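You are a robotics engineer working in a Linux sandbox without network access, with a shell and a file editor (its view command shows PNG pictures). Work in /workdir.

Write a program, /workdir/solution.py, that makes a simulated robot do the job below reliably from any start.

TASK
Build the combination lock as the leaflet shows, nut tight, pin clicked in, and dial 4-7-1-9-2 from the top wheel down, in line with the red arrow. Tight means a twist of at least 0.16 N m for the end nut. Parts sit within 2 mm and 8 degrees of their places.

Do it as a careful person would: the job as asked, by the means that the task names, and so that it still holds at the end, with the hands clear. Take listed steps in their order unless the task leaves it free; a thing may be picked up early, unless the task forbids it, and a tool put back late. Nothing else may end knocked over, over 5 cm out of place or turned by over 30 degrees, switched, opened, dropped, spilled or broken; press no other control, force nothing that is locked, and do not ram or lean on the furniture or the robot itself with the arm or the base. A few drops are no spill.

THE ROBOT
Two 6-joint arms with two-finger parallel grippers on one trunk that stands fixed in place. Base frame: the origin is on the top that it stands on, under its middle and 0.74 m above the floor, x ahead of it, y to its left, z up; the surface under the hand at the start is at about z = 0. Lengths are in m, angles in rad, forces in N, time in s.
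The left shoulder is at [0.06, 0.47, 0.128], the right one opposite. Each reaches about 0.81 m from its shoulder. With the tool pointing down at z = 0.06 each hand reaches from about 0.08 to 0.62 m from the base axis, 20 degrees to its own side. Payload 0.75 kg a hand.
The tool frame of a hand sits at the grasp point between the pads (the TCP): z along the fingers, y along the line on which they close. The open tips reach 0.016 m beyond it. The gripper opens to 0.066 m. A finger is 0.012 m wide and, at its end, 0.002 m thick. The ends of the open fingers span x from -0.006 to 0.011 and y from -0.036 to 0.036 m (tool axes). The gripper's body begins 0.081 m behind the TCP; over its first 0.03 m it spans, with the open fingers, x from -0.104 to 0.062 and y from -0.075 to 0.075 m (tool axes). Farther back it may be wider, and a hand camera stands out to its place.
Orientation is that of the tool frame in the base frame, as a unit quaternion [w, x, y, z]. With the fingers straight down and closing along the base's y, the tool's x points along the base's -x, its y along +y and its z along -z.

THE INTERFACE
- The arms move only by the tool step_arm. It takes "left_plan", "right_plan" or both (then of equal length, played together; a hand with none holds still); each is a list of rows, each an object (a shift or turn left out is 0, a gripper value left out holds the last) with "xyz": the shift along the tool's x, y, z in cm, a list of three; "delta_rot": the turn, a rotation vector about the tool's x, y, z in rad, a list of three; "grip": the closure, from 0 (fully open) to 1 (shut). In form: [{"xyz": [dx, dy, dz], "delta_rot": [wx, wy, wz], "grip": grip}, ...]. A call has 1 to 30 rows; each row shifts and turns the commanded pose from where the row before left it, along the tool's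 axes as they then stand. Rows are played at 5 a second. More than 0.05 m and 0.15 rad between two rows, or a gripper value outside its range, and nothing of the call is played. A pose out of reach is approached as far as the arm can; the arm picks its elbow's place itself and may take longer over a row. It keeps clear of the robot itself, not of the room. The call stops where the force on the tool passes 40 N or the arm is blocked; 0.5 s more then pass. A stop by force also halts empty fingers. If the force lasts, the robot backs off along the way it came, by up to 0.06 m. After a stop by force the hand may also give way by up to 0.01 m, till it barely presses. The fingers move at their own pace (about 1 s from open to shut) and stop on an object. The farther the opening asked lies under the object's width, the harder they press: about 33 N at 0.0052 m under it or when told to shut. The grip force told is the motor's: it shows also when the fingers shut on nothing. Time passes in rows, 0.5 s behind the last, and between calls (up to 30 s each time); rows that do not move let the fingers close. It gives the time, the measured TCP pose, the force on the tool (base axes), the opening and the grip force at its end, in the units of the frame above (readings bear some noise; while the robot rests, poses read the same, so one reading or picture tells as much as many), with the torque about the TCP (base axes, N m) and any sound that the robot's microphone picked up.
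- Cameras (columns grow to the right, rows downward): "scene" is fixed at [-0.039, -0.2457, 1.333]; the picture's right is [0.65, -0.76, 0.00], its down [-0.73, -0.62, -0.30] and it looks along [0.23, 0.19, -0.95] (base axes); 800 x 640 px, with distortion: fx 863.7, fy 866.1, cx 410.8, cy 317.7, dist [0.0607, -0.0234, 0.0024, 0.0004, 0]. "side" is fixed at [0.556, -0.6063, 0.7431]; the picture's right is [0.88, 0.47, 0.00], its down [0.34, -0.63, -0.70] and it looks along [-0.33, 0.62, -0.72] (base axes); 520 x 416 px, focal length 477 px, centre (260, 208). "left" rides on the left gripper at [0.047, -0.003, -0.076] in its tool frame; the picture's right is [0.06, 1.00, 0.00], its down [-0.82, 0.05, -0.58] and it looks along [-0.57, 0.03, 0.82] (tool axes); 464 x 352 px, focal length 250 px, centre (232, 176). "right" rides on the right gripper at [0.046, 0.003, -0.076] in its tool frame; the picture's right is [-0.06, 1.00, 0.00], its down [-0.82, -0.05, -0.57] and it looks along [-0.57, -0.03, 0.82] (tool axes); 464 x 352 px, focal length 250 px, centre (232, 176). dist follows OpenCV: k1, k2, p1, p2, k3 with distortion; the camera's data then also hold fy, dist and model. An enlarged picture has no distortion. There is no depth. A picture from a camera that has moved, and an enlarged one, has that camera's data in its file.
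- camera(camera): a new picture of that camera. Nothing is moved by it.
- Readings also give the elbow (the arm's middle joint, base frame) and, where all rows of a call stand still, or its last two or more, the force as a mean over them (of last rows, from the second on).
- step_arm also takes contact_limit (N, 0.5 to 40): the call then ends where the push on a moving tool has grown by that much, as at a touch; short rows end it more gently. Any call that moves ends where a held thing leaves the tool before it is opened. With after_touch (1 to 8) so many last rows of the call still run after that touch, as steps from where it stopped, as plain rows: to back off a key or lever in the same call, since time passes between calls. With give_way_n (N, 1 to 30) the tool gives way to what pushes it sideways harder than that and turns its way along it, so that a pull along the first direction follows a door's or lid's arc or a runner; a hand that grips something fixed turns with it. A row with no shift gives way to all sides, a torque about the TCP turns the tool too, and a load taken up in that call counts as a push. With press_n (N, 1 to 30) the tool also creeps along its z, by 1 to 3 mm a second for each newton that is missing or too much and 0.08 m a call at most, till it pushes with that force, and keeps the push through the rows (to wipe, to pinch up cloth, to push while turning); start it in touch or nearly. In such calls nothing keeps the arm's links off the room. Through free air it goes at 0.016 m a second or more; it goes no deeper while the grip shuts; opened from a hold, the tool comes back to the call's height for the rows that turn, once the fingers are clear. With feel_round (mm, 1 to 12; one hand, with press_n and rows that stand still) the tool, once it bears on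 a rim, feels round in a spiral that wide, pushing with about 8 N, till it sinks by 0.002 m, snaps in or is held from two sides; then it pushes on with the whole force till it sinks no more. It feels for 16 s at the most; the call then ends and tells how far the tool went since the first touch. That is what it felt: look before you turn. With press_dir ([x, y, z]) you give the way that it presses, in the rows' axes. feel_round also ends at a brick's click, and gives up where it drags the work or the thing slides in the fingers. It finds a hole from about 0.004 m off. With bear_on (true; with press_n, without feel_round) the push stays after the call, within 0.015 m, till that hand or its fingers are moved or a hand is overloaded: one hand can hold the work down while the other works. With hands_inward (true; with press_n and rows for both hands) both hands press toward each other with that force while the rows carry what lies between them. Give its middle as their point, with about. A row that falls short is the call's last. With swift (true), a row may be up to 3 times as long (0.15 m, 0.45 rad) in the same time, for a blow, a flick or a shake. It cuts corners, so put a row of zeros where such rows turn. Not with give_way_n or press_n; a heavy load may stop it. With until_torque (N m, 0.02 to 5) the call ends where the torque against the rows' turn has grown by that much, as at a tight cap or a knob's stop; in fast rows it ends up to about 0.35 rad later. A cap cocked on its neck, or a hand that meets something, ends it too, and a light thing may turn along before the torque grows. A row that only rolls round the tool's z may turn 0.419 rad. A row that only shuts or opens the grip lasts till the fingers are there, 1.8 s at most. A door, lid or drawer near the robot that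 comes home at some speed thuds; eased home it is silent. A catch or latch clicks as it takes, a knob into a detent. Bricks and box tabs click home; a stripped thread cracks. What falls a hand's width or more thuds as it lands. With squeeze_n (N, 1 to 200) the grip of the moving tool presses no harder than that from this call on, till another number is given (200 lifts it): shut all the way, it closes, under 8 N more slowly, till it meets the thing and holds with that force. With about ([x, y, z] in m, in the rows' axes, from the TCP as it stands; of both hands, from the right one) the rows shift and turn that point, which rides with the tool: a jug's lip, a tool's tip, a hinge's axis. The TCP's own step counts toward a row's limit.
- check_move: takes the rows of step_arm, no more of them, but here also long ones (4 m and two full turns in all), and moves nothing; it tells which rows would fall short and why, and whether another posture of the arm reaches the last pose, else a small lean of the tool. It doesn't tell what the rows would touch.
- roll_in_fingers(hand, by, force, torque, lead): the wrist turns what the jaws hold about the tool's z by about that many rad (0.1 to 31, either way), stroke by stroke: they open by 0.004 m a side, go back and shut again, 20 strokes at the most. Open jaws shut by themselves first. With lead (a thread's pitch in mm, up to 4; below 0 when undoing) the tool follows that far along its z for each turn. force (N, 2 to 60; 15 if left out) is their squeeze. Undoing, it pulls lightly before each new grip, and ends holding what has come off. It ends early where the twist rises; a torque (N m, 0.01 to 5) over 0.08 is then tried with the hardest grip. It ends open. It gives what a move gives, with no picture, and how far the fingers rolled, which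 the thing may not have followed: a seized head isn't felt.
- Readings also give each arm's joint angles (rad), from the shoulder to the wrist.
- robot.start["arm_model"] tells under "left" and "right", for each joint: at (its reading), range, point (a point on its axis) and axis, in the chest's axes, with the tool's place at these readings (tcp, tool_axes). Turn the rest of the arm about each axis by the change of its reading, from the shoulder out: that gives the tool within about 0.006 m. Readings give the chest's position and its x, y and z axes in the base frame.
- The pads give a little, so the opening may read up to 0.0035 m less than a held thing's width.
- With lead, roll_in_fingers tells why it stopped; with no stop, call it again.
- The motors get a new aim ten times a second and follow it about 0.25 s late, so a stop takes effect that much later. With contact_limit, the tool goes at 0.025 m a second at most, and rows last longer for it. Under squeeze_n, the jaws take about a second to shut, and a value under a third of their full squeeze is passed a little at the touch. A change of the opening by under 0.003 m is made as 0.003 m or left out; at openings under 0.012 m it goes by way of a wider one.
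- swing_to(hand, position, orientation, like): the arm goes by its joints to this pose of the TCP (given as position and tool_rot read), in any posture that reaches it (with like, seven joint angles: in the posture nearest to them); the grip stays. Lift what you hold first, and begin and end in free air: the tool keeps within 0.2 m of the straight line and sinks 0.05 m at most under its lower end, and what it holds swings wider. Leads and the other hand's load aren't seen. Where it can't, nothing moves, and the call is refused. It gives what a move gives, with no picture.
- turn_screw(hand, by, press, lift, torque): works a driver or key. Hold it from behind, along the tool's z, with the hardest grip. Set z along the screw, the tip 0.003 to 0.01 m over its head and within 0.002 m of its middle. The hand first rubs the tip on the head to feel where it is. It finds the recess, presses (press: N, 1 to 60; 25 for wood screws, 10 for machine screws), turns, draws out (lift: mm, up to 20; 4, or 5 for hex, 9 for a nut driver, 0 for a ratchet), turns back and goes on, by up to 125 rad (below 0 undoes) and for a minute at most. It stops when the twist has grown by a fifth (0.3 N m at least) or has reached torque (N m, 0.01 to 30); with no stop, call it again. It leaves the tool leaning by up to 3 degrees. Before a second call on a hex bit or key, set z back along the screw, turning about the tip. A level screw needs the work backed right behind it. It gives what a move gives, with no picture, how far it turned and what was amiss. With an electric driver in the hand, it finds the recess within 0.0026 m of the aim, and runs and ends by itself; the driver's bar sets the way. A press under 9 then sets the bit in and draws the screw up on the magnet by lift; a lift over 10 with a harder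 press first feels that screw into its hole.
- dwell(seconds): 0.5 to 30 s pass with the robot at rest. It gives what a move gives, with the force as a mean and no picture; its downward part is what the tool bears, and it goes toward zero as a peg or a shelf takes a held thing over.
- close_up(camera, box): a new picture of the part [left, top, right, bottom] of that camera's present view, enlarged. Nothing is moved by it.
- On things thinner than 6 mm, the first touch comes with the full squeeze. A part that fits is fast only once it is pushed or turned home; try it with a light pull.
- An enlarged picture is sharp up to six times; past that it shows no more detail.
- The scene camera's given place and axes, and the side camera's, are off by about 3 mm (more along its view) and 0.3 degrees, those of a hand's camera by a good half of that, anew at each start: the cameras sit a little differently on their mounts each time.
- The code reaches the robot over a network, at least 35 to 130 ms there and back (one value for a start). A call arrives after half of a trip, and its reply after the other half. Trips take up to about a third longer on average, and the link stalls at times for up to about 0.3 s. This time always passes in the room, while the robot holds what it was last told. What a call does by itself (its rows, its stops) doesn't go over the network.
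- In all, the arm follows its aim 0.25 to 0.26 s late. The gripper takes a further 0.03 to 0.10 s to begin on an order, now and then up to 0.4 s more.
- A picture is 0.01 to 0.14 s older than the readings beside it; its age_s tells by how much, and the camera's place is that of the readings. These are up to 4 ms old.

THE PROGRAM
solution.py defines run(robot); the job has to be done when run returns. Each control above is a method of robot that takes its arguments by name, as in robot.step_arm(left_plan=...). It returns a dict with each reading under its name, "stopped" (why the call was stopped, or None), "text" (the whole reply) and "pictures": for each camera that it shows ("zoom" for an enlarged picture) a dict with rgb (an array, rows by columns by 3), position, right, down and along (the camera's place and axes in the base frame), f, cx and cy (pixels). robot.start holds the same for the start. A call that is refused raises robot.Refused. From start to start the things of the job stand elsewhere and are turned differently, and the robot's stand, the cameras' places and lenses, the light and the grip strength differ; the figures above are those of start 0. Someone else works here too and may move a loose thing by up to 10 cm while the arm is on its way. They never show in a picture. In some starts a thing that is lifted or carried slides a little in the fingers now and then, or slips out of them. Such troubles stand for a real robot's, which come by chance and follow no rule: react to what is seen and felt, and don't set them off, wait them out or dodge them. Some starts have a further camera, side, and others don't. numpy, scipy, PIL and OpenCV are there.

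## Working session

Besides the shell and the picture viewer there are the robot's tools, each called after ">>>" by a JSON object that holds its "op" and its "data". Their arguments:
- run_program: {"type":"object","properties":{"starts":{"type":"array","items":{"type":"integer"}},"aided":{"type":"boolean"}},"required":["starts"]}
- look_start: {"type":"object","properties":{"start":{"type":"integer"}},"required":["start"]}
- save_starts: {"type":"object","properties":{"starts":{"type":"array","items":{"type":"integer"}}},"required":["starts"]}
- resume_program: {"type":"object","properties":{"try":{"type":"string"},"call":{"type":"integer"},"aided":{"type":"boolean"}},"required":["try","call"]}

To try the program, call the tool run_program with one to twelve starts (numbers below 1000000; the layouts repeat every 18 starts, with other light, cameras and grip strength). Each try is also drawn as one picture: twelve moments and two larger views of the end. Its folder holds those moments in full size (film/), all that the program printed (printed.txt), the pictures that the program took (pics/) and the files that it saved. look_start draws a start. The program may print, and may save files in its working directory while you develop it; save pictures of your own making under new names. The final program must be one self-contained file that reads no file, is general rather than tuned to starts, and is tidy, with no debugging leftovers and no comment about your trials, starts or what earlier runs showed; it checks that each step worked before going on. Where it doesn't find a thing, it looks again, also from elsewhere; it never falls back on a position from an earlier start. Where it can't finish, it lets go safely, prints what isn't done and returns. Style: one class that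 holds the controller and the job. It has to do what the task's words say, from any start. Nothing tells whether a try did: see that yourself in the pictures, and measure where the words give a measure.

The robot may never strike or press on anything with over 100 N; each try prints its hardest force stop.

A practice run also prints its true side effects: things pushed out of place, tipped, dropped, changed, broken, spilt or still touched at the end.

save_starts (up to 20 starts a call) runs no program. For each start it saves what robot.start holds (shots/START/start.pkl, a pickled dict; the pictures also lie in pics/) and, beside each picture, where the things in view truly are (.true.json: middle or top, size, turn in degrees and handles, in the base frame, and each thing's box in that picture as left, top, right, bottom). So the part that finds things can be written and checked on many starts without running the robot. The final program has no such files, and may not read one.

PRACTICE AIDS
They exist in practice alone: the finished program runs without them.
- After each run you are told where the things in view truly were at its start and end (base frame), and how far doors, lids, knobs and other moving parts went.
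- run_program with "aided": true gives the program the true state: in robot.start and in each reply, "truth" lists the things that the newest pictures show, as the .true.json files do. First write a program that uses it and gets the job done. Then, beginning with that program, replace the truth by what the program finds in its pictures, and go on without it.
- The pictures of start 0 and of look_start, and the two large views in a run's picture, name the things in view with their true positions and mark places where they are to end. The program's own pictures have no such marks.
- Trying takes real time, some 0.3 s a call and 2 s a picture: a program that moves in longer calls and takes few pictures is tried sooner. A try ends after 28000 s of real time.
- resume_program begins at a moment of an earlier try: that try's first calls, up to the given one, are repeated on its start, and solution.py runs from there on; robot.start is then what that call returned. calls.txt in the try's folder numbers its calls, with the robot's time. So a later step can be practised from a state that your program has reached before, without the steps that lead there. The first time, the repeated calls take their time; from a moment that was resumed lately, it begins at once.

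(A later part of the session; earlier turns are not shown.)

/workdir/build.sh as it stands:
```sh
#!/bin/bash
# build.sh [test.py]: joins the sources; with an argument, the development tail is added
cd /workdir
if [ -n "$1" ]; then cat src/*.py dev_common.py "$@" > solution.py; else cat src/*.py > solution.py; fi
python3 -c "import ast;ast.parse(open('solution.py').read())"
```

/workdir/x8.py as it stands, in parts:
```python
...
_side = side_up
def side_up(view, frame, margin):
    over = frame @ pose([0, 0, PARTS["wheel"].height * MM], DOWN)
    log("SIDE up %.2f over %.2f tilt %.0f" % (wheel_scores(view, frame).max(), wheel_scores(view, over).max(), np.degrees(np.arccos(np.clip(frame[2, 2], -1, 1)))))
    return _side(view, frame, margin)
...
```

```bash
cd /workdir && cat src/40_class.py
```

```text
# ---------------------------------------------------------------- the controller and the job

TRAVEL_HEIGHT = 0.19
TRUNK = ([(x, y, z, 30) for x in (-20, 20) for y in (-20, 20) for z in (0, 26)]
         + [(28 - 0.316 * z, 0, z, 20) for z in range(40, 600, 20)])
DEAD_BAND = np.array([5, 12, 5, 2.5, 1.3, 7]) * 1e-3
LEAST_STEP = np.array([5, 12, 5, 0, 0, 8]) * 1e-3
AWKWARD, RELAY_LEANS = 1.6, (-0.35, -0.55, -0.75, -0.17, 0.0)
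PECKS = [(0, 0, 0), (0, 0, 0), (0.9, 0, 0.03), (-0.9, 0, -0.03), (0, 1.2, 0.05), (0, -1.2, -0.05), (0, 0, 0),
         (1.6, 0.8, -0.02), (-1.6, -0.8, 0.02), (0, 0, 0.08), (0, 0, -0.08)]
LOOSE_FIT = np.array([0.01, 0.01, 0.01, 0.08, 0.08, 0.2])
VIEW_NOISE = np.array([0.2 * MM] * 3 + [0.003] * 3)
WIDE, ENTRY_TIPS, NUT_TIPS = 50.0, 128.0, (106.3, 110.8)
TIGHT, TIGHT_AIM, ROLL_LAG = 0.16, 0.25, 0.012
DIAL_AIM, DIAL_LIMIT = np.radians(3.2), np.radians(5.5)


class LockBuilder:
    def __init__(self, robot):
        self.robot = robot
        self.arms = [self.make_arm(name) for name in ("left", "right")]
        self.lock = self.leaflet = self.stand = None
        self.loose, self.count, self.first_views = [], 0, {}

    def make_arm(self, name):
        start = self.robot.start
        arm = Record(name=name, chain=make_chain(start["arm_model"][name], start["chest position"]),
                     errors=np.zeros(len(ERROR_SPREAD)), sag=np.zeros(6), sightings=[], held=None, tried=[],
                     lock=None, knows_lock=False, parked=None, heard="", lens=make_view(start["pictures"][name]))
        self.note(arm, start)
        arm.aim, arm.mount = arm.read, invert(arm.read) @ arm.lens.frame
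        return arm

    # ------------------------------------------------------------ moving an arm

    def note(self, arm, reply):
        w, x, y, z = reply[arm.name + "_tool_rot"]
        arm.read = pose(reply[arm.name + "_position"], Rotation.from_quat([x, y, z, w]).as_matrix())
        arm.joints = np.array(reply[arm.name + "_joint angles"])[arm.chain.used]
        arm.elbow = np.array(reply[arm.name + "_elbow"])
        arm.gap = reply[arm.name + "_finger_gap"] / MM
        arm.force = np.array(reply[arm.name + "_contact_force"])
        arm.torque = -np.dot(reply[arm.name + "_wrist_torque"], arm.read[:3, 2])
        arm.heard += str(reply.get("heard") or "")

    def tool(self, arm, read=None):
        """Where the tool, or a frame that rides with it, truly is."""
        correction = forward(arm.chain, arm.joints, arm.errors)[0] @ invert(forward(arm.chain, arm.joints)[0])
        return correction @ (arm.read if read is None else read)

    def play(self, arm, frames, opening=None, **options):
        """Commands the tool through frames; tells whether it went without a stop."""
        arm.parked = None
        for first in range(0, len(frames), 30):
            rows = plan_rows(arm.aim, frames[first:first + 30])
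            if opening is not None:
                rows[0]["grip"] = float(np.clip(1 - opening / FULL_OPENING, 0, 1))
            reply = self.robot.step_arm(**{arm.name + "_plan": rows}, **options)
            self.note(arm, reply)
            arm.aim = frames[first + len(rows) - 1]
            if reply["stopped"] or any("out of reach" in key for key in reply):
                arm.aim, arm.sag = arm.read, np.zeros(6)
                return False
        return True

    def grip(self, arm, opening):
        self.play(arm, [arm.aim], opening)

    def holds(self, arm):
        if arm.held is None:
            return False
        part = PARTS[arm.held.kind]
        return part.width - 4.5 < arm.gap < (2 * part.radius if arm.held.stray else part.width) + 4.5

    def roll(self, arm, angle, step=0.4, **options):
        """Rolls the tool about its own axis, clockwise as seen from behind; tells whether it went without a stop."""
        count, sag = int(abs(angle) / step) + 1, arm.sag
        free = self.play(arm, [arm.aim @ upright([0, 0, 0], angle * (k + 1) / count) for k in range(count)], **options)
        arm.sag = sag
        return free

    def drive(self, arm, path, opening=None, **options):
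        """Leads the joints along path; their aims run ahead by what weight and friction take."""
        start, way, aims = arm.joints, np.zeros(6), []
        for before, joints in zip([start] + path, path):
            way = np.where(abs(joints - before) > 2e-4, np.sign(joints - before), way)
            aims.append(joints + arm.sag + way * DEAD_BAND)
        if not self.play(arm, [forward(arm.chain, aim)[0] for aim in aims], opening, **options):
            return False
        lead = aims[-1] - arm.joints
        moved = (abs(arm.joints - start) > 0.0015) & (way != 0)
        sag = np.where(moved, lead - way * DEAD_BAND, np.clip(arm.sag, lead - DEAD_BAND, lead + DEAD_BAND))
        arm.sag = np.clip(arm.sag + (0.5 if len(path) < 6 else 0.8) * (sag - arm.sag), -0.06, 0.06)
        return True

    def steer(self, arm, goal, pace=0.015, **options):
        """One straight move to goal; stiff joints that would barely move rest, and the wrist makes up for them."""
        here, residue = self.tool(arm), invert(forward(arm.chain, arm.joints)[0]) @ arm.read
        path = [arm.joints]
        for frame in straight(here, offset(goal, here), pace):
            path.append(inverse(arm.chain, frame @ invert(residue), path[-1], arm.errors))
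            if path[-1] is None:
                return False
        change = path[-1] - arm.joints
        tool, jacobian = forward(arm.chain, path[-1], arm.errors)
        climbing = abs(goal[2, 3] - here[2, 3]) > 1.5 * MM
        resting = (abs(change) < LEAST_STEP) & ~(climbing & (abs(jacobian[2] * change) > 0.9 * MM))
        point = (FINGERTIPS if arm.held is None else arm.held.frame)[:3, 3]
        jacobian[:3] += np.cross(jacobian[3:].T, tool[:3, :3] @ point).T
        jacobian *= np.array([1, 1, 0.3, 0.02, 0.02, 0.05])[:, None]
        instead = -change * resting
        instead[~resting] = np.linalg.lstsq(jacobian[:, ~resting], -jacobian @ instead, rcond=None)[0]
        return self.drive(arm, [joints + instead * k / (len(path) - 1) for k, joints in enumerate(path)][1:], **options)

    def settle(self, arm, goal, within=0.6 * MM, tries=6):
        """Brings the tool sideways onto goal, at the height that it has."""
        for _ in range(tries):
            miss = self.miss(arm, goal)
            if np.linalg.norm(miss[:2]) < within and abs(miss[3:]).max() < 0.025:
                return True
            self.steer(arm, lift(goal, -miss[2]))
        return False

    def miss(self, arm, goal):
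        """What lies between the tool and goal, at the held part or else at the fingertips."""
        point = pose((FINGERTIPS if arm.held is None else arm.held.frame)[:3, 3])
        return offset(goal @ point, self.tool(arm) @ point)

    def lower(self, arm, goal, stride=0.012, patience=4.5 * MM):
        """Goes down to goal until it is there or lags by more than patience; gives the height left."""
        height, lag, sag = -self.miss(arm, goal)[2], 0.0, arm.sag
        while height > 1.6 * MM and lag < patience and (arm.held is None or self.holds(arm)):
            step = min(stride, height)
            if not self.steer(arm, lift(goal, height - step), pace=stride / 2):
                break
            before, height = height, -self.miss(arm, goal)[2]
            if before - height > 0.5 * step:
                lag, sag = 0.0, arm.sag
            else:
                lag += step - (before - height)
        arm.sag = sag
        return -self.miss(arm, goal)[2]

    def rise(self, arm, height):
        """Goes straight up by at least height, as far as the arm reaches."""
        start = self.tool(arm)
        for _ in range(3 if height else 0):
            extra = height + 3 * MM
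            while extra > 4 * MM and stretch(arm.chain, lift(start, extra)) > 0.985:
                extra -= 3 * MM
            self.steer(arm, lift(start, extra), pace=0.012)
            if self.tool(arm)[2, 3] > start[2, 3] + min(height, extra - 3 * MM) - 2 * MM:
                break

    # ------------------------------------------------------------ keeping clear

    def lock_top(self):
        """How high (mm) the lock stands, or may stand while the pin is not known to be elsewhere."""
        about = self.loose + [arm.held for arm in self.arms if arm.held is not None]
        if self.count == len(STACK):
            return SEATS[-1] + PARTS["pin"].height
        return SPINDLE_TOP + 50 * (STACK[self.count] == "pin" and all(part.kind != "pin" for part in about))

    def obstacles(self, arm, but=None):
        """What a hand must keep clear of, as balls; whatever is behind the leaflet is a huge one."""
        top, wide = self.lock_top(), SEATS[min(self.count, 11)] + (8 if self.count > 11 else 0)
        groups = [(np.eye(4), TRUNK)]
        if arm.lock is not None:
            groups.append((arm.lock, [(0, 0, z, 18 if z < wide else 9) for z in np.arange(top - 7, 20, -6)]
                           + [(x, y, 10, 13) for x in (-12, 12) for y in (-12, 12)]
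                           + [(x, y, 4, 9) for x in (-27, -9, 9, 27) for y in (-45, -27, -9, 9, 27, 45)]))
        if self.leaflet is not None:
            groups.append((self.leaflet, [(193 * s, y, 265 * s, 8) for s in np.linspace(0, 1, 17)
                                          for y in np.linspace(-210, 210, 22)]))
            groups.append((upright(carry(self.leaflet, [0.185, 0, 0]), yaw_of(self.lock)), [(5e4, 0, 0, 5e4)]))
        if self.stand is not None:
            groups.append((self.stand, [(x, y, 18, 17) for x in (-17, 0, 17) for y in (-17, 0, 17)]))
        for part in self.loose:
            if part is not but:
                ring = [(12 * np.cos(a), 12 * np.sin(a), 4, 6) for a in np.arange(8) * np.pi / 4]
                groups.append((part.frame, [(0, 0, z, 10) for z in (45, 55, 67)] if part.kind == "pin" else ring))
        return np.vstack([np.c_[carry(frame, MM * np.array(balls)[:, :3]), MM * np.array(balls)[:, 3]]
                          for frame, balls in groups])

    def outline_boxes(self, arm):
        middles, halves = hand_boxes(arm.gap)
        if arm.held is None:
            return middles, halves
        part = PARTS[arm.held.kind]
        return (np.vstack([middles, carry(arm.held.frame, [0, 0, part.height / 2 * MM])]),
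                np.vstack([halves, MM * np.array([part.radius, part.radius, part.height / 2])]))

    def raised(self, arm, tool, radius, aside):
        """The joints for a high, upright pose toward tool, but turned outward by aside and within radius."""
        direction = bearing(arm.chain, tool[:3, 3]) + aside * np.sign(arm.chain.shoulder[1])
        radius = min(np.linalg.norm(tool[:2, 3] - arm.chain.shoulder[:2]), radius)
        spot = np.r_[arm.chain.shoulder[:2] + radius * np.array([np.cos(direction), np.sin(direction)]), TRAVEL_HEIGHT]
        for share in (1.0, 0.8):
            yaw = direction + share * wrap(np.arctan2(-tool[0, 1], tool[1, 1]) - direction)
            joints = posture(arm.chain, tool_pose(spot, yaw, 0), arm.errors)
            if joints is not None:
                return joints
        return None

    def route(self, arm, stations):
        """Joint readings, one for each row, through stations."""
        path = [arm.joints]
        for station in stations:
            start = path[-1]
            sweep = np.linalg.norm(forward(arm.chain, (start + station) / 2)[1][:3] @ (station - start))
            turning = np.linalg.norm(forward(arm.chain, (start + station) / 2)[1][3:] @ (station - start))
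            count = int(np.ceil(max(sweep / 0.03, turning / 0.1, abs(station - start).max() / 0.13, 1)))
            path += [start + (station - start) * (k + 1) / count for k in range(count)]
        return path[1:]

    def allowed(self, arm, frames):
        every = -(-len(frames) // 28)
        rows = plan_rows(arm.aim, frames[-2::-every][::-1] + frames[-1:])
        return "every row is in reach" in self.robot.check_move(**{arm.name + "_plan": rows})["text"]

    def ways(self, arm, goal):
        """Paths to goal: those with ample room, the shortest first, and then the tight ones."""
        end, here = posture(arm.chain, goal, arm.errors), self.tool(arm)
        if end is None:
            return
        boxes, balls = self.outline_boxes(arm), self.obstacles(arm)
        wanted = min(0.02, clearance(here, boxes, balls) - 2 * MM, clearance(goal, boxes, balls) - 2 * MM)
        floor = min(here[2, 3], goal[2, 3]) - 5 * MM
        over = [posture(arm.chain, lift(frame, 0.04), arm.errors) if stretch(arm.chain, lift(frame, 0.04)) < 0.975
                else None for frame in (here, goal)]
        detours = ([over[0], self.raised(arm, here, radius, aside), self.raised(arm, goal, radius, aside), over[1]]
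                   for aside in (0, 0.1, 0.2) for radius in (0.48, 0.38, 0.28, 0.53))
        tight = []
        for way in itertools.chain([[], over], detours):
            path = self.route(arm, [station for station in way if station is not None] + [end])
            tools = [forward(arm.chain, joints, arm.errors)[0] for joints in path]
            room = min(clearance(tool, boxes, balls) for tool in tools)
            lack = max(wanted - room, floor - min(tool[2, 3] for tool in tools))
            if lack <= 0:
                yield path
            elif room > min(wanted, 0):
                tight.append((lack, path))
        yield from (path for _, path in sorted(tight, key=lambda option: option[0]))

    def travel(self, arm, goal, opening=None, descent=0.0):
        """Goes to goal by a clear way, if it may descend from there; tells whether it did.

        Where a way is cut short, it goes back along it and tries the next."""
        start, holding = arm.joints, self.holds(arm)
        for path in itertools.islice(self.ways(arm, goal), 6):
            frames = [forward(arm.chain, joints + arm.sag)[0] for joints in path]
            if self.allowed(arm, frames + [lift(frames[-1], -descent)] * (descent > 0)):
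                if self.drive(arm, [(arm.joints + path[0]) / 2] + path + path[-1:], opening):
                    return True
                reached = np.argmin(np.linalg.norm(path - arm.joints, axis=1))
                if self.holds(arm) != holding or not self.drive(arm, path[:reached][::-1] + [start]):
                    break
        return False

    def park(self, arm, swing=0.45):
        """Folds the arm back beside its shoulder, turned outward by swing."""
        if arm.parked == swing:
            return
        self.back_out(arm)
        directions = [swing * np.sign(arm.chain.shoulder[1])]
        if self.leaflet is None:
            directions.insert(0, bearing(arm.chain, arm.read[:3, 3]))
        for direction in directions:
            spot = arm.chain.shoulder[:2] + 0.2 * np.array([np.cos(direction), np.sin(direction)])
            if not self.travel(arm, tool_pose(np.r_[spot, 0.23], direction, 0)):
                raise RuntimeError("the %s arm finds no free way back" % arm.name)
< truncated lines 274-859 >
...  if self.grip_nut(arm):
                    stroke = min(left, 1) * (end - start)
                    free = self.ease_round(arm, stroke) if gently else self.roll(arm, stroke, 0.3, until_torque=limit)
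                    left -= 1
                self.grip(arm, PARTS["nut"].opening)
        return free

    def tighten(self, arm):
        """Twists the seated nut in small steps, well past tight; gives the torque beyond the wrist's own."""
        self.straddle(arm)
        if not self.surround(arm, -0.4, *NUT_TIPS, PAD_X):
            return 0.0
        idle, torques = [], [0.0] * 5
        for _ in range(7):
            self.roll(arm, 0.02)
            idle.append(arm.torque)
        if self.grip_nut(arm):
            while len(torques) < 28 and np.mean(torques[-3:]) < TIGHT_AIM and self.roll(arm, 0.015):
                torques.append(arm.torque - np.mean(idle[2:]))
        self.grip(arm, PARTS["nut"].opening)
        return max(np.mean(torques[-3:]), np.convolve(torques, np.ones(5) / 5).max())

    def screw_on(self, arm):
        """Starts the held nut, runs it down, slowly at last, and tightens it; tells whether it is tight."""
        height = self.on_axis(arm, arm.held.frame, SPINDLE_TOP - 2.5)
        if height is not None:
            self.lower(arm, lift(self.tool(arm), -4 * MM))
        elif self.enter(arm, 5.5) is None:
            return False
        brisk = 2 * np.pi * ((THREAD_TOP - 0.4 if height is None else height - 1) - SEATS[self.count]) / THREAD_PITCH
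        start = self.twist(arm)
        if brisk > 6 and np.linalg.norm(arm.held.frame[:2, 3]) < 2.5 * MM:
            self.roll_to(arm, self.roll_room(arm, NUT_TIPS[0])[1], 0.1, until_torque=0.13)
        brisk -= self.twist(arm) - start
        self.let_go(arm, 0.0)
        free, borne = brisk < 0.5 or self.run_nut(arm, brisk), []
        for _ in range(10):
            free = free and self.run_nut(arm, 4.5, gently=True)
            if not self.seated(self.sight_mounted(arm)):
                if not free:
                    self.run_nut(arm, -np.pi)
                return False
            if not free:
                borne.append(self.tighten(arm))
                if max(borne) > TIGHT * (1.35 if len(borne) < 3 else 1.15):
                    return True
            free = True
        return False

    def press_home(self, arm, floor):
        """Pushes down harder and harder till the pin clicks or the tips near floor (mm); tells whether it clicked."""
        goal, sag = self.tool(arm), arm.sag
        for _ in range(25):
            clicked = "snap" in arm.heard or "click" in arm.heard
            if clicked or arm.force[2] > 34 or (self.tool(arm) @ FINGERTIPS)[2, 3] < floor * MM:
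                break
            self.steer(arm, lift(goal, -self.miss(arm, goal)[2] - 4 * MM), 0.004)
        for share in (0.5, 0.5, 0):
            arm.sag = sag + share * (arm.sag - sag)
            self.steer(arm, lift(goal, -self.miss(arm, goal)[2]))
        return clicked

    def push_in(self, arm):
        """Sets the held pin into the spindle and pushes it home, if need be with the palm; tells whether it clicked."""
        if self.on_axis(arm, arm.held.frame, SPINDLE_TOP - 8) is None:
            arm.heard = ""
            if self.enter(arm, 9) is None:
                return False
        here = self.tool(arm)
        goal = lift(here, SEATS[-1] * MM - (here @ arm.held.frame)[2, 3])
        self.lower(arm, goal, 0.006)
        self.settle(arm, goal, 1.5 * MM, 2)
        clicked = self.holds(arm) and self.press_home(arm, SPINDLE_TOP + 3)
        deep = self.holds(arm) and self.miss(arm, goal)[2] > -8 * MM
        self.grip(arm, WIDE)
        arm.held = None
        if deep and not clicked:
            self.straddle(arm)
            if self.surround(arm, 0.0, 66, 76):
                self.lower(arm, self.straddle_pose(arm, SEATS[1]), 0.006)
                clicked = self.press_home(arm, SEATS[1])
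        self.rise(arm, 0.025)
        return clicked

    def mount(self, arm):
        """Brings the held part to its place; tells whether it is seen there."""
        kind = STACK[self.count]
        for _ in range(3):
            done = self.holds(arm) and {"nut": self.screw_on, "pin": self.push_in}.get(kind, self.thread_on)(arm)
            if self.holds(arm):
                if kind != "pin":
                    return False
                continue
            if arm.held is not None:
                self.let_go(arm, 0.0)
                self.back_out(arm)
            height = self.sight_mounted(arm)
            if self.seated(height) and (done if kind in ("nut", "pin") else kind != "wheel" or self.runs_free(arm)):
                return True
            if height is not None:
                arm = self.arm_for_lock()
                self.retake(arm, height)
            if arm.held is None or kind not in ("nut", "pin"):
                return False
        return False

    def empty_hands(self):
        for arm in self.arms:
            if self.holds(arm) and (arm.held.kind != "nut"
                                    or self.on_axis(arm, arm.held.frame, SPINDLE_TOP - 3) is None):
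                self.back_out(arm)
                self.lay_down(arm)
            if arm.held is not None:
                self.let_go(arm, 0.0)

    def add_part(self):
        """Gets the next part to its place; after a setback it looks afresh at where everything is."""
        kind = STACK[self.count]
        for arm in self.arms:
            arm.tried = []
        for _ in range(10):
            arm = self.fetch(kind) if any(part.kind == kind for part in self.loose) else self.arm_for_lock()
            if arm is not None and self.mount(arm):
                return
            self.empty_hands()
            self.survey()
        raise RuntimeError("the %s does not get to its place" % kind)

    # ------------------------------------------------------------ dialling

    def read_wheels(self, arm, wheels, views):
        """The counterclockwise turns that wheels still need, from that many views at least; None where in doubt."""
        scores, turns = [], [None]
        for yaw, lean in ((-0.2, -0.4), (-0.8, -0.4), (0.4, -0.4), (-0.5, -0.25), (-1.2, -0.4), (0.1, -0.6)):
            if self.visit_lock(arm, yaw, lean, 0.035, 0.145):
                view = self.look(arm, carry(arm.lock, [0, 0, 0.07]), 0.048)
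                lock = self.sight_lock(arm, view, more=1)
                lock = arm.lock if lock is None else lock
                if self.count == len(STACK):
                    lock = fit_shape([view], stack_shape, lock, STACK_PLAY, widths=(8, 6, 4, 3, 2, 2)).frame
                scores.append([wheel_scores(view, lock @ upright([0, 0, SEATS[2 * wheel + 1] * MM], DIALLED[wheel]))
                               for wheel in wheels])
                turns = [best_turn(wheel) for wheel in zip(*scores)]
            if len(scores) >= views and None not in turns:
                return -np.array(turns)
        return None

    def runs_free(self, arm):
        """Whether the wheel just put on can be dialled from where it stands."""
        wheel = self.count // 2
        turns = self.read_wheels(arm, [wheel], 1)
        return turns is None or abs(turns[0]) < 0.1 or abs(DIALLED[wheel] - turns[0] - FREE_RUNNING[wheel]) < 0.24

    def turn_wheel(self, arm, wheel, angle, ease):
        """Turns a wheel clockwise by angle; with ease it lifts it a little, which frees a wheel that binds."""
        seat = SEATS[2 * wheel + 1]
        self.straddle(arm)
        angle = np.clip(angle, -1, 1)
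        twist, tips = -angle / 2, (seat - 1.5, seat + 2.5)
        if wheel == 0:  # the palm meets the pin before the tips are all the way down
            self.surround(arm, twist, seat + 10, seat + 22)
            lowest = seat + 2 + self.lower(arm, self.straddle_pose(arm, seat + 2, twist), 0.005) / MM
            tips = (lowest - 3, lowest + 0.9)
        if self.surround(arm, twist, *tips):
            self.grip(arm, 0)
            end, level = self.twist(arm) + angle, self.tool(arm)[2, 3]
            for _ in range(5 * ease):
                if self.tool(arm)[2, 3] < level + 0.6 * MM:
                    self.play(arm, [lift(arm.aim, 1.5 * MM)])
            self.roll_to(arm, end, 0.06, until_torque=0.15)
            self.grip(arm, WIDE)

    def dial(self):
        """Sets the wheels from the top one down and reads them; a wheel that its neighbour took along is set again."""
        arm, tries = self.arm_for_lock(), np.zeros(len(CODE), int)
        for _ in range(20):
            turns = self.read_wheels(arm, range(len(CODE)), 2)
            if turns is None:
                raise RuntimeError("the wheels cannot be read")
            limits = np.interp(tries, [0, 4], [DIAL_AIM, DIAL_LIMIT])
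            if abs(turns[0]) > limits[0]:  # the pads hold the two lowest wheels together
                turns[1] -= turns[0]
            wrong = np.flatnonzero(abs(turns) > limits)
            if not len(wrong):
                return
            for wheel in wrong[:1] if tries.any() else wrong[::-1]:
                self.turn_wheel(arm, wheel, -turns[wheel] + 0.02 * np.sign(turns[wheel]), tries[wheel] > 1)
                tries[wheel] += 1
        raise RuntimeError("the wheels do not get to the code")

    # ------------------------------------------------------------ finding things

    def tiles(self, camera, count):
        """A fixed camera's whole picture, and count by count enlarged ones that cover it."""
        whole, share = make_view(self.robot.camera(camera=camera)["pictures"][camera]), 4 / (3 * count)
        corners = whole.size * list(itertools.product(np.linspace(0, 1 - share, count), repeat=2))
        boxes = [np.r_[corner, corner + share * whole.size].round().tolist() for corner in corners]
        return whole, [make_view(self.robot.close_up(camera=camera, box=box)["pictures"]["zoom"]) for box in boxes]

    def outlooks(self):
        """Pictures of the table: by the fixed cameras, with the arms parked in two ways, then by the hands.

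        Each is a whole view, closer views, and those closer views as they were at first, if there are any."""
        for swing, camera, count in ((0.45, "scene", 4), (0.45, "side", 3), (1.1, "scene", 4)):
            if camera in self.robot.start["pictures"]:
                for arm in self.arms:
                    self.park(arm, swing)
                whole, views = self.tiles(camera, count)
                earlier = self.first_views.setdefault((swing, camera), views)
                yield whole, views, None if earlier is views else earlier
        for arm in self.arms if self.lock is not None else []:
            spots = [np.array([x, y * np.sign(arm.chain.shoulder[1]), 0])
                     for x in np.arange(0.08, 0.5, 0.12) for y in np.arange(0.02, 0.45, 0.12)]
            for spot in sorted(spots, key=lambda spot: np.linalg.norm(spot - self.lock[:3, 3])):
                if any(part.kind == STACK[self.count] for part in self.loose):
                    return
                heading = bearing(arm.chain, spot)
                above = spot + [-0.02 * np.cos(heading), -0.02 * np.sin(heading), 0.18]
                self.make_room(arm)
                if self.travel(arm, tool_pose(above, heading, -0.1)):
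                    view = self.look(arm, spot, 0.09)
                    yield view, [view], None

    def is_clear(self, spot, margin=0.012):
        """Whether nothing that is known stands at a spot of the table."""
        taken = [(self.lock, 0.028 + margin), (self.stand, 0.023 + margin)]
        taken += [(part.frame, 0.022) for part in self.loose]
        if self.leaflet is not None:
            ahead, aside, _ = carry(invert(self.leaflet), spot)
            if ahead > 0 and abs(aside) < 0.21:
                return False
        return all(frame is None or np.linalg.norm(spot[:2] - frame[:2, 3]) > room for frame, room in taken)

    def seek_stray(self, views, earlier):
        """Looks for a fallen part of the next kind if one is missing."""
        kind = STACK[self.count]
        if sum(part.kind == kind for part in self.loose) < STACK[self.count:].count(kind):
            for view, arm in itertools.product(views, self.arms):
                joints = [arm.read[:3, 3], carry(arm.read, arm.chain.wrist), arm.elbow, arm.chain.shoulder]
                hide(view, [joint + side * axis for joint in joints for axis in np.eye(3) for side in (-0.12, 0.12)])
            frame = find_stray(views, earlier, kind, lambda spot: self.is_clear(spot, 0))
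            self.loose += [] if frame is None else [make_part(kind, frame, stray=True)]

    def survey(self):
        """Finds the lock, the leaflet and the parts still to be mounted; while one is missing it looks on."""
        self.loose = []
        for whole, views, earlier in self.outlooks():
            table = table_colour(whole)
            for view in views:
                view.table = table
            if self.lock is None:
                self.lock = self.arms[0].lock = self.arms[1].lock = find_lock(views)
                if self.lock is None:
                    continue
            if self.leaflet is None:
                self.leaflet = find_leaflet(whole, views)
            for view in views:
                hide(view, carry(self.lock, np.vstack([circle(19, 20), circle(19, self.lock_top())])[:, :3]))
            missing = list(STACK[self.count:])
            for part in self.loose:
                missing.remove(part.kind)
            stand = find_stand(views) if "pin" in missing else None
            if stand is not None:
                self.stand = stand
                self.loose.append(make_part("pin", lift(stand, PIN_REST * MM)))
            self.loose += find_rings(views, missing, self.is_clear)
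            if earlier is not None:
                self.seek_stray(views, earlier)
            if len(self.loose) == len(STACK) - self.count and self.leaflet is not None:
                return
        if self.lock is None:
            raise RuntimeError("the lock is nowhere to be seen")

    # ------------------------------------------------------------ the job

    def work(self):
        try:
            self.survey()
            for arm in self.arms:
                self.sight_fingers(arm)
            while self.count < len(STACK):
                self.add_part()
                self.count += 1
            self.dial()
        except (RuntimeError, self.robot.Refused) as trouble:
            print("Not done: %s; left to do: %s." % (trouble, ", ".join(STACK[self.count:] + ["dialling"])))
        self.withdraw()

    def withdraw(self):
        try:
            self.empty_hands()
            for arm in self.arms:
                self.park(arm)
        except (RuntimeError, self.robot.Refused) as trouble:
            print("The hands are not parked: %s." % trouble)


def run(robot):
    LockBuilder(robot).work()
```

```bash
cd /workdir && sed -i 's/, margin)/)/' x8.py && cat x8.py && cat sum2.sh && ./build.sh t9.py x8.py && grep -n "def side_up" solution.py
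```

```text
# development only: the fingers are opened during some carries, to test the recovery
RNG = Record(g=None); NOW.inject = False; DONE = set(); SHARE = 0.2; WHICH = ("hub", "wheel", "collar", "nut", "pin")
_play2 = LockBuilder.play
def play2(self, arm, frames, opening=None, **o):
    if NOW.inject and self.holds(arm) and len(frames) > 4:
        NOW.inject = False
        k = int(RNG.g.integers(1, min(len(frames), 28) - 1))
        log("INJECT", arm.held.kind, "row", k, "of", len(frames))
        frames = frames[:k + 2]
        rows = plan_rows(arm.aim, frames); rows[k]["grip"] = 1 - (arm.gap + 14) / 66
        self.note(arm, self.robot.step_arm(**{arm.name + "_plan": rows}))
        arm.aim = frames[-1]; arm.parked = None
        self.note(arm, self.robot.step_arm(**{arm.name + "_plan": [{"grip": 1}]}))
        log("INJECT at", short(self.tool(arm)))
        return False
    return _play2(self, arm, frames, opening, **o)
LockBuilder.play = play2
_enter = LockBuilder.enter
def enter2(self, arm, depth):
    if self.count not in DONE and STACK[self.count] in WHICH:
        DONE.add(self.count); NOW.inject = RNG.g.random() < SHARE * (3 if self.count > 9 else 1)
    return _enter(self, arm, depth)
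LockBuilder.enter = enter2
_survey = LockBuilder.survey
def survey2(self):
    try: _survey(self)
    finally:
        things = self.robot.camera(camera="scene").get("truth", [])
        log("ODD", *["%s %s tilt %s z %s;" % (t["name"], t["centre"], t["tilt"], t["foot_top_z"]) for t in things if t["name"] in KINDS
                     and np.linalg.norm(np.array(t["centre"][:2]) - self.lock[:2, 3]) > 0.014 and (t["tilt"] > 5 or t["foot_top_z"][0] > 0.007)])
LockBuilder.survey = survey2
_side = side_up
def side_up(view, frame):
    over = frame @ pose([0, 0, PARTS["wheel"].height * MM], DOWN)
    log("SIDE up %.2f over %.2f tilt %.0f" % (wheel_scores(view, frame).max(), wheel_scores(view, over).max(), np.degrees(np.arccos(np.clip(frame[2, 2], -1, 1)))))
    return _side(view, frame)
def _stray(job, r, arm, part, reach):
    v = FITS[-1][0]; NOW.n += 1
    cv2.imwrite("d%03d_c%03d_stray.jpg" % (NOW.n, NOW.calls), draw(v, [(PARTS[part.kind].shape, part.frame)]))
    return "d%03d waist %s axis %s tilt %.0f sup %s" % (NOW.n, waist(part.kind, part.frame) * 1e3, part.frame[:3, 2], np.degrees(np.arccos(np.clip(part.frame[2, 2], -1, 1))), np.array([f[2].support for f in FITS]))
trace("sight_stray", _stray, True)
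def run(robot):
    RNG.g = np.random.default_rng(int(abs(robot.start["left_position"][0]) * 1e4 + abs(robot.start["left_contact_force"][0]) * 10))
    job = LockBuilder(Spy(robot))
    try: job.work()
    except Exception: log(traceback.format_exc()); print(traceback.format_exc()[-300:])
#!/bin/bash
for s in runs/$1_start*; do echo "== $s $(cat $s/printed.txt | cut -c1-200)"; grep -E "INJECT [a-z]+ row|ODD .|sight_stray|'stopped'|free_spot -> None" $s/log.txt | sed -E "s/ +/ /g; s/ sup .*//; s/; the commanded.*//" | cut -c1-140 | uniq -f2 | head -${2:-20}; done
818:def side_up(view, frame):
2167:def side_up(view, frame):
```

```bash
cd /workdir && sed -n 274,580p src/40_class.py
```

```text
        arm.parked = swing

    def make_room(self, arm):
        for other in self.arms:
            if other is not arm and other.parked is None:
                self.park(other)

    # ------------------------------------------------------------ hand cameras and what they teach about the arm

    def look(self, arm, target, extent):
        """A hand's picture of what lies within extent of target; the fingers are masked."""
        arm.lens.frame = self.tool(arm, arm.read @ arm.mount) @ nudge(np.eye(4), arm.errors[12:])
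        depth = carry(invert(arm.lens.frame), target)[2]
        half = arm.lens.size / 2 * np.clip(extent / depth * arm.lens.focal[1] / (arm.lens.size[1] / 2), 0.25, 1)
        middle = np.clip(project(arm.lens, target), half, arm.lens.size - half)
        box = np.r_[middle - half, middle + half].round().tolist()
        view = make_view(self.robot.close_up(camera=arm.name, box=box)["pictures"]["zoom"])
        arm.read = view.frame @ invert(arm.mount)
        view.joints, view.mount = arm.joints, invert(forward(arm.chain, arm.joints)[0]) @ view.frame
        self.place_view(arm, view)
        for side in (1, -1):
            hide(view, carry(view.tool, finger_corners(arm.gap, side)))
        return view

    def place_view(self, arm, view):
        camera = forward(arm.chain, view.joints, arm.errors)[0] @ view.mount
        view.frame, view.tool = camera @ nudge(np.eye(4), arm.errors[12:]), camera @ invert(arm.mount)

    def learn(self, arm, view, fit, truth, spread):
        """Takes in that the thing of fit is at truth ("lock", "tool" or a pose) and refits the arm's errors."""
        local = invert(view.frame) @ fit.frame
        noise = fit.covariance + np.diag(VIEW_NOISE ** 2 + np.square(spread))
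        arm.sightings.append(Record(joints=view.joints, mount=view.mount, local=local, truth=truth,
                                    weight=np.linalg.inv(noise)))
        prior = np.r_[ERROR_SPREAD, 0.002, 0.002, 0.03] ** -2
        for sweep in range(3):
            drift = np.zeros(3) if arm.lock is None else offset(arm.lock, self.lock)[[0, 1, 5]]
            information, pull = np.diag(prior), -prior * np.r_[arm.errors, drift]
            for sighting in arm.sightings:
                miss, rows = self.explain(arm, sighting)
                fresh = sweep == 0 and sighting is arm.sightings[-1] and len(arm.sightings) < 8
                trust = 1 if fresh else 1 / (1 + miss @ sighting.weight @ miss / 30)
                information += trust * rows.T @ sighting.weight @ rows
                pull += trust * rows.T @ sighting.weight @ miss
            step = np.linalg.solve(information, pull)
            arm.errors = arm.errors + step[:-3]
            if arm.lock is not None:
                arm.lock = nudge(arm.lock, np.r_[step[-3:-1], 0, 0, 0, step[-1]])
        self.place_view(arm, view)
        return view.frame @ local

    def explain(self, arm, sighting):
        """How far a sighting is from the truth, and how that changes with the errors and the lock's place."""
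        tool, jacobian = forward(arm.chain, sighting.joints, arm.errors)
        camera = tool @ sighting.mount @ nudge(np.eye(4), arm.errors[12:])
        seen, axes = camera @ sighting.local, camera[:3, :3]
        rows = np.zeros((6, len(arm.errors) + 3))
        rows[:3, 12:15], rows[3:, 15:18] = axes, axes
        rows[:3, 15:18] = np.cross(axes.T, seen[:3, 3] - camera[:3, 3]).T
        if isinstance(sighting.truth, str) and sighting.truth == "tool":
            return offset(tool @ sighting.mount @ invert(arm.mount), seen), rows
        rows[:, :6] = jacobian
        rows[:3, :6] += np.cross(jacobian[3:].T, seen[:3, 3] - tool[:3, 3]).T
        rows[:, 6:9] = rows[:, [1, 2, 4]] * jacobian[2, [1, 2, 4]]
        rows[:3, 9:12] = np.eye(3)
        if isinstance(sighting.truth, str):
            rows[[0, 1, 5], [18, 19, 20]] = -1
            return offset(arm.lock, seen), rows
        return offset(sighting.truth, seen), rows

    def sight_fingers(self, arm):
        view = self.look(arm, carry(self.tool(arm), [0, 0, 0]), 0.06)
        view.free[:] = 1
        shape = fingers_shape(arm.gap)
        start, _ = search_shape(view, shape, [view.tool], 0.005, 1)
        fit = fit_shape([view], shape, start, [0.003] * 3 + [0.004] * 3, view.tool)
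        if fit.support > 0.5:
            self.learn(arm, view, fit, "tool", [0.3 * MM] * 3 + [0.01] * 3)

    def hide_held(self, arm, view):
        if arm.held is not None:
            part = PARTS[arm.held.kind]
            cylinders = [(9, 48, 75), (3.5, 0, 48)] if arm.held.kind == "pin" else [(part.radius, 0, part.height)]
            for radius, z0, z1 in cylinders:
                rims = np.vstack([circle(radius, z0, 16), circle(radius, z1, 16)])
                hide(view, carry(view.tool @ arm.held.frame, rims[:, :3]))

    def sight_lock(self, arm, view, reach=0.0, more=0):
        """Finds the lock in a hand's view; gives its pose as that view shows it, or None."""
        shape, start = lock_shape(self.count + more), arm.lock
        if reach:
            guesses = [nudge(start, np.r_[0, 0, z, 0, 0, yaw]) for z in np.linspace(-reach, reach, 7) / 2
                       for yaw in np.linspace(-3 * reach, 3 * reach, 7)]
            start, _ = search_shape(view, shape, guesses, reach, 3)
        fit = fit_shape([view], shape, start, LOOSE_FIT, widths=(10, 8, 6, 5, 4, 3, 2, 2) if reach else (6, 4, 3, 2, 2))
        if fit.support < 0.55 or fit.count < 30:
            return None
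        seen = self.learn(arm, view, fit, "lock", np.zeros(6))
        return fit_shape([view], shape, seen, [0.6 * MM] * 3 + [0.004] * 3, arm.lock, (3, 2, 2)).frame

    def visit_lock(self, arm, yaw, lean, back, height):
        """Brings the hand over the lock, leaning it farther where the arm is too short."""
        self.back_out(arm)
        facing = bearing(arm.chain, arm.lock[:3, 3])
        for more in (0, 0.15, 0.3, 0.45, 0.6):
            heading = facing + yaw * np.sign(facing) * (1 - more)
            spot = arm.lock[:3, 3] + [-back * np.cos(heading), -back * np.sin(heading), height]
            goal = tool_pose(spot, heading, lean - more)
            if stretch(arm.chain, goal) < 0.97:
                return self.travel(arm, goal)
        return False

    def learn_lock(self, arm):
        """Looks at the lock from several sides, which tells the arm's errors."""
        seen, extra = 0, (self.lock_top() - SPINDLE_TOP) * MM
        for yaw, lean, back, height in ((0, -0.25, 0.03, 0.17), (-0.9, -0.1, 0.015, 0.145), (0.6, -0.2, 0.015, 0.145),
                                        (0, -0.7, 0.04, 0.13), (-0.4, 0, 0.0, 0.135), (0.3, -0.4, 0.05, 0.15)):
            if seen < 5 and self.visit_lock(arm, yaw, lean, back, height + extra):
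                view = self.look(arm, carry(arm.lock, [0, 0, 0.05]), 0.09 if seen else 0.13)
                seen += self.sight_lock(arm, view, 0.012 if seen else 0.04) is not None
        arm.knows_lock = seen > 1

    def take_over(self, arm):
        """Clears the way for arm to work at the lock; tells whether it knows its way there."""
        self.make_room(arm)
        if not arm.knows_lock:
            self.learn_lock(arm)
        return arm.knows_lock

    def stretch_at_lock(self, arm):
        return stretch(arm.chain, self.straddle_pose(arm, ENTRY_TIPS))

    def arm_for_lock(self):
        arm = min(self.arms, key=self.stretch_at_lock)
        if not (self.take_over(arm) or self.take_over(arm)):
            raise RuntimeError("the %s hand's camera does not find the lock" % arm.name)
        return arm

    def sight_mounted(self, arm):
        """The height (mm) of the next part on the spindle, or None; unless it is at its seat, seen from three sides."""
        height, above = None, (self.lock_top() + 25) * MM
        for stance in (None, (-0.4, -0.3, 0.03), (0.4, -0.45, 0.04)):
            if self.visit_lock(arm, *stance, above) if stance else self.on_axis(arm, FINGERTIPS, 200):
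                view = self.look(arm, carry(arm.lock, [0, 0, 0.09 if self.count > 10 else 0.06]), 0.065)
                lock = self.sight_lock(arm, view, more=1)
                height = find_mounted(view, arm.lock if lock is None else lock, self.count) or height
            if self.seated(height):
                break
        return height

    def seated(self, height):
        return height is not None and abs(height - SEATS[self.count]) < SEATED

    def sight_part(self, arm, part):
        """Finds a loose part from above it and notes its pose; tells whether it was there."""
        kind, reach = PARTS[part.kind], 0.035 if len(arm.sightings) < 3 else 0.02
        if part.stray:
            return self.sight_stray(arm, part, reach)
        view = self.look(arm, carry(part.frame, [0, 0, 0.8 * kind.height * MM]), reach + 0.025)
        yaws = np.arange(12) * np.pi / 12 if part.kind == "hub" else [0]
        guesses = [nudge(part.frame, np.r_[0, 0, z, 0, 0, yaw])
                   for yaw in yaws for z in np.linspace(-reach, reach, 5) / 2.5]
        start, _ = search_shape(view, kind.shape, guesses, reach)
        fit = fit_shape([view], kind.shape, start, LOOSE_FIT)
        if fit.support < (0.45 if part.kind == "pin" else 0.55) or fit.frame[2, 2] < 0.96:
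            return part.kind != "pin" and self.sight_stray(arm, part, reach)
        level = part.frame[2, 3]
        truth = upright(np.r_[part.frame[:2, 3], level], yaw_of(fit.frame))
        place = 0.003 if part.surveyed else 0.1
        seen = self.learn(arm, view, fit, truth, [place, place, 0.2 * MM, 0.004, 0.004, 1])
        flat, spread = upright(np.r_[seen[:2, 3], level], yaw_of(seen)), [0.01, 0.01, 0.5 * MM, 0.005, 0.005, 0.2]
        part.frame = fit_shape([view], kind.shape, seen, spread, flat, (3, 2, 2)).frame
        if part.kind == "wheel":
            view = self.look(arm, part.frame[:3, 3], 0.02)
            part.frame = turned_to_digits(view, side_up(view, part.frame), not part.surveyed)
        part.surveyed, part.stray = False, part.frame[2, 2] < 0
        if not part.stray:
            part.frame = upright(np.r_[part.frame[:2, 3], level], yaw_of(part.frame))
        return True

    def sight_stray(self, arm, part, reach):
        """Finds a part that does not stand upright and notes its pose; tells whether it was there."""
        spot = waist(part.kind, part.frame)
        view = self.look(arm, spot, reach + (0.04 if part.kind == "pin" else 0.025))
        frame = best_fit(fit_stray(view, part.kind, spot, reach), 0.45 if part.kind == "pin" else 0.55)
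        if frame is not None:
            part.frame, part.surveyed, part.stray = frame, False, True
            if part.kind == "wheel":
                part.frame = turned_to_digits(view, side_up(view, frame), False)
        return frame is not None

    def sight_held(self, arm):
        """Measures how the part sits in the fingers; tells whether it is there."""
        if not self.holds(arm):
            return False
        kind = PARTS[arm.held.kind]
        middle = carry(self.tool(arm) @ arm.held.frame, [0, 0, kind.height / 2 * MM])
        view = self.look(arm, middle, 0.035 if arm.held.kind != "pin" else 0.05)
        axes = np.kron(np.eye(2), view.tool[:3, :3])
        spread = axes @ np.diag(np.square([0.003, 0.7 * MM, 0.003, 0.015, 0.08, 0.1])) @ axes.T
        known, shape = view.tool @ arm.held.frame, kind.shape
        place = carry(invert(arm.lock), known[:3, 3]) / MM
        on_spindle = np.hypot(*place[:2]) < 8 and place[2] < SPINDLE_TOP - 9
        if on_spindle:
            shape = threaded(shape, place[2])
        fit = fit_shape([view], shape, known, spread)
        if fit.support < (0.45 if on_spindle else 0.7):
            guesses = [nudge(known, axes @ np.r_[0, 0, z, 0, tilt, 0])
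                       for z in (-0.004, 0, 0.004) for tilt in (-0.3, 0, 0.3)]
            start, _ = search_shape(view, shape, guesses, 0.012)
            other = fit_shape([view], shape, start, 4 * spread)
            fit = other if other.support > fit.support + 0.05 else fit
        if fit.support < (0.4 if on_spindle else 0.45):
            return False
        arm.held.frame = invert(view.tool) @ (turned_to_digits(view, fit.frame, True) if arm.held.kind == "wheel"
                                              else fit.frame)
        return True

    # ------------------------------------------------------------ picking and placing

    def grasp_pose(self, part, yaw, lean):
        corner = 5 * abs(np.sin(lean))
        if part.stray:
            middle = waist(part.kind, part.frame)
            depth = middle[2] - max(underside(part.kind, part.frame), 0) - (1.2 + corner) * MM
            return tool_pose(middle, yaw, lean) @ pose([0, 0, min(depth / np.cos(lean), 5 * MM)])
        tips = (PARTS[part.kind].tips + corner) * MM
        return tool_pose(carry(part.frame, [0, 0, tips]), yaw, lean, 0.5 if part.kind == "nut" else PAD_X)

    def strain(self, arm, tool, above=0.04):
        """How awkward a pose is for the arm; infinite where it is out of reach."""
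        need = max(stretch(arm.chain, tool), stretch(arm.chain, lift(tool, above)))
        twist = abs(wrap(np.arctan2(-tool[0, 1], tool[1, 1]) - bearing(arm.chain, tool[:3, 3])))
        if need > 0.975 or need < 0.3 or twist > 2.8:
            return np.inf
        return 30 * max(need - 0.93, 0) + 0.08 * twist ** 2

    def reaches(self, arm, tool, bent):
        """Whether the arm has a posture for a pose, with the wrist well bent if that is asked."""
        joints = posture(arm.chain, tool, arm.errors)
        return joints is not None and (joints[4] > 0.4 or not bent)

    def mounting_turn(self, arm, hold, keyed=True):
        """The best turn of a part held so about the lock's axis, and how awkward mounting it then is."""
        turns = np.arange(24) * np.pi / 12
        if keyed and STACK[self.count] in KEYED:
            turns = [0, np.pi] if STACK[self.count] == "hub" else [MOUNTED[self.count // 2]]
        options = []
        for angle in turns:
            tool = arm.lock @ upright([0, 0, (SPINDLE_TOP + 4) * MM], angle) @ invert(hold)
            aside = wrap(np.arctan2(-tool[0, 1], tool[1, 1]) - 0.8 * bearing(arm.chain, arm.lock[:3, 3]))
            options.append((self.strain(arm, tool, 0.012) + 0.5 * aside ** 2, angle))
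        return min(options)[::-1]

    def lean_cost(self, part, hold, lean, to_mount):
        """What speaks against a lean. A stray part is taken across its axis, so that leaning back rights it."""
        if not part.stray:
            return 2 * abs(lean) if to_mount else 4 * abs(lean + 0.4)
        release, tilt = righting(hold, part.kind == "pin" and not to_mount)
        if abs(hold[1, 2]) > 0.1 or to_mount and (part.kind != "pin" or abs(tilt) > 0.1):
            return np.inf
        return 8 * tilt ** 2 + lean ** 2 + release ** 2

    def plan_grasp(self, arm, part, to_mount):
        """The best way for arm to take part: its cost and the tool's pose, or None."""
        boxes, balls, options = hand_boxes(opening_for(part)), self.obstacles(arm, but=part), []
        keyed = part.kind == "hub" or part.kind == "wheel" and not part.surveyed
        heights = (0.008 * part.stray, 0.02, 0.04)
        for lean in STRAY_LEANS if part.stray else PARTS[part.kind].leans if to_mount else RELAY_LEANS:
            mounting = None
            for yaw in np.arange(36) * np.pi / 18:
                tool = self.grasp_pose(part, yaw, lean)
                cost = (self.strain(arm, tool, 0.06 if part.kind == "pin" else 0.04)
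                        + self.lean_cost(part, invert(tool) @ part.frame, lean, to_mount))
                if not np.isfinite(cost):
                    continue
                if to_mount and (mounting is None or keyed):
                    mounting = self.mounting_turn(arm, invert(tool) @ part.frame, keyed)[1]
                cost += mounting if to_mount else 0
                cost += sum(penalty for other, penalty in arm.tried
                            if np.linalg.norm(offset(tool, other) * [20, 20, 20, 3, 3, 3]) < 1)
                if np.isfinite(cost):
                    room = min(clearance(lift(tool, height), boxes, balls) for height in heights)
                    if room > (-3 if part.stray else 2) * MM:
                        options.append((cost + 150 * max(0.012 - room, 0), tool))
        for cost, tool in sorted(options, key=lambda option: option[0]):
            if self.reaches(arm, tool, part.stray):
                return Record(cost=cost, tool=tool, arm=arm, part=part)
        return None

    def best_grasp(self, kind, to_mount):
        """The cheapest grasp of a part of that kind, if possible of one that a hand has seen.

        The nut is left to an arm that reaches the lock with ease."""
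        enough = max(0.88, min(map(self.stretch_at_lock, self.arms))) if kind == "nut" and to_mount else np.inf
        parts = [part for part in self.loose if part.kind == kind]
        plans = [self.plan_grasp(arm, part, to_mount) for arm in self.arms if self.stretch_at_lock(arm) <= enough
                 for part in [part for part in parts if not part.surveyed] or parts]
        return min((plan for plan in plans if plan is not None), key=lambda plan: plan.cost, default=None)

    def hover(self, arm, part, to_mount):
        """Brings the open hand over a part for the best grasp that the robot allows; gives that plan, or None."""
        for _ in range(30):
            plan, height = self.plan_grasp(arm, part, to_mount), 0.06 if len(arm.sightings) < 3 else 0.035
            if plan is None:
                break
            while stretch(arm.chain, lift(plan.tool, height)) > 0.975:
```

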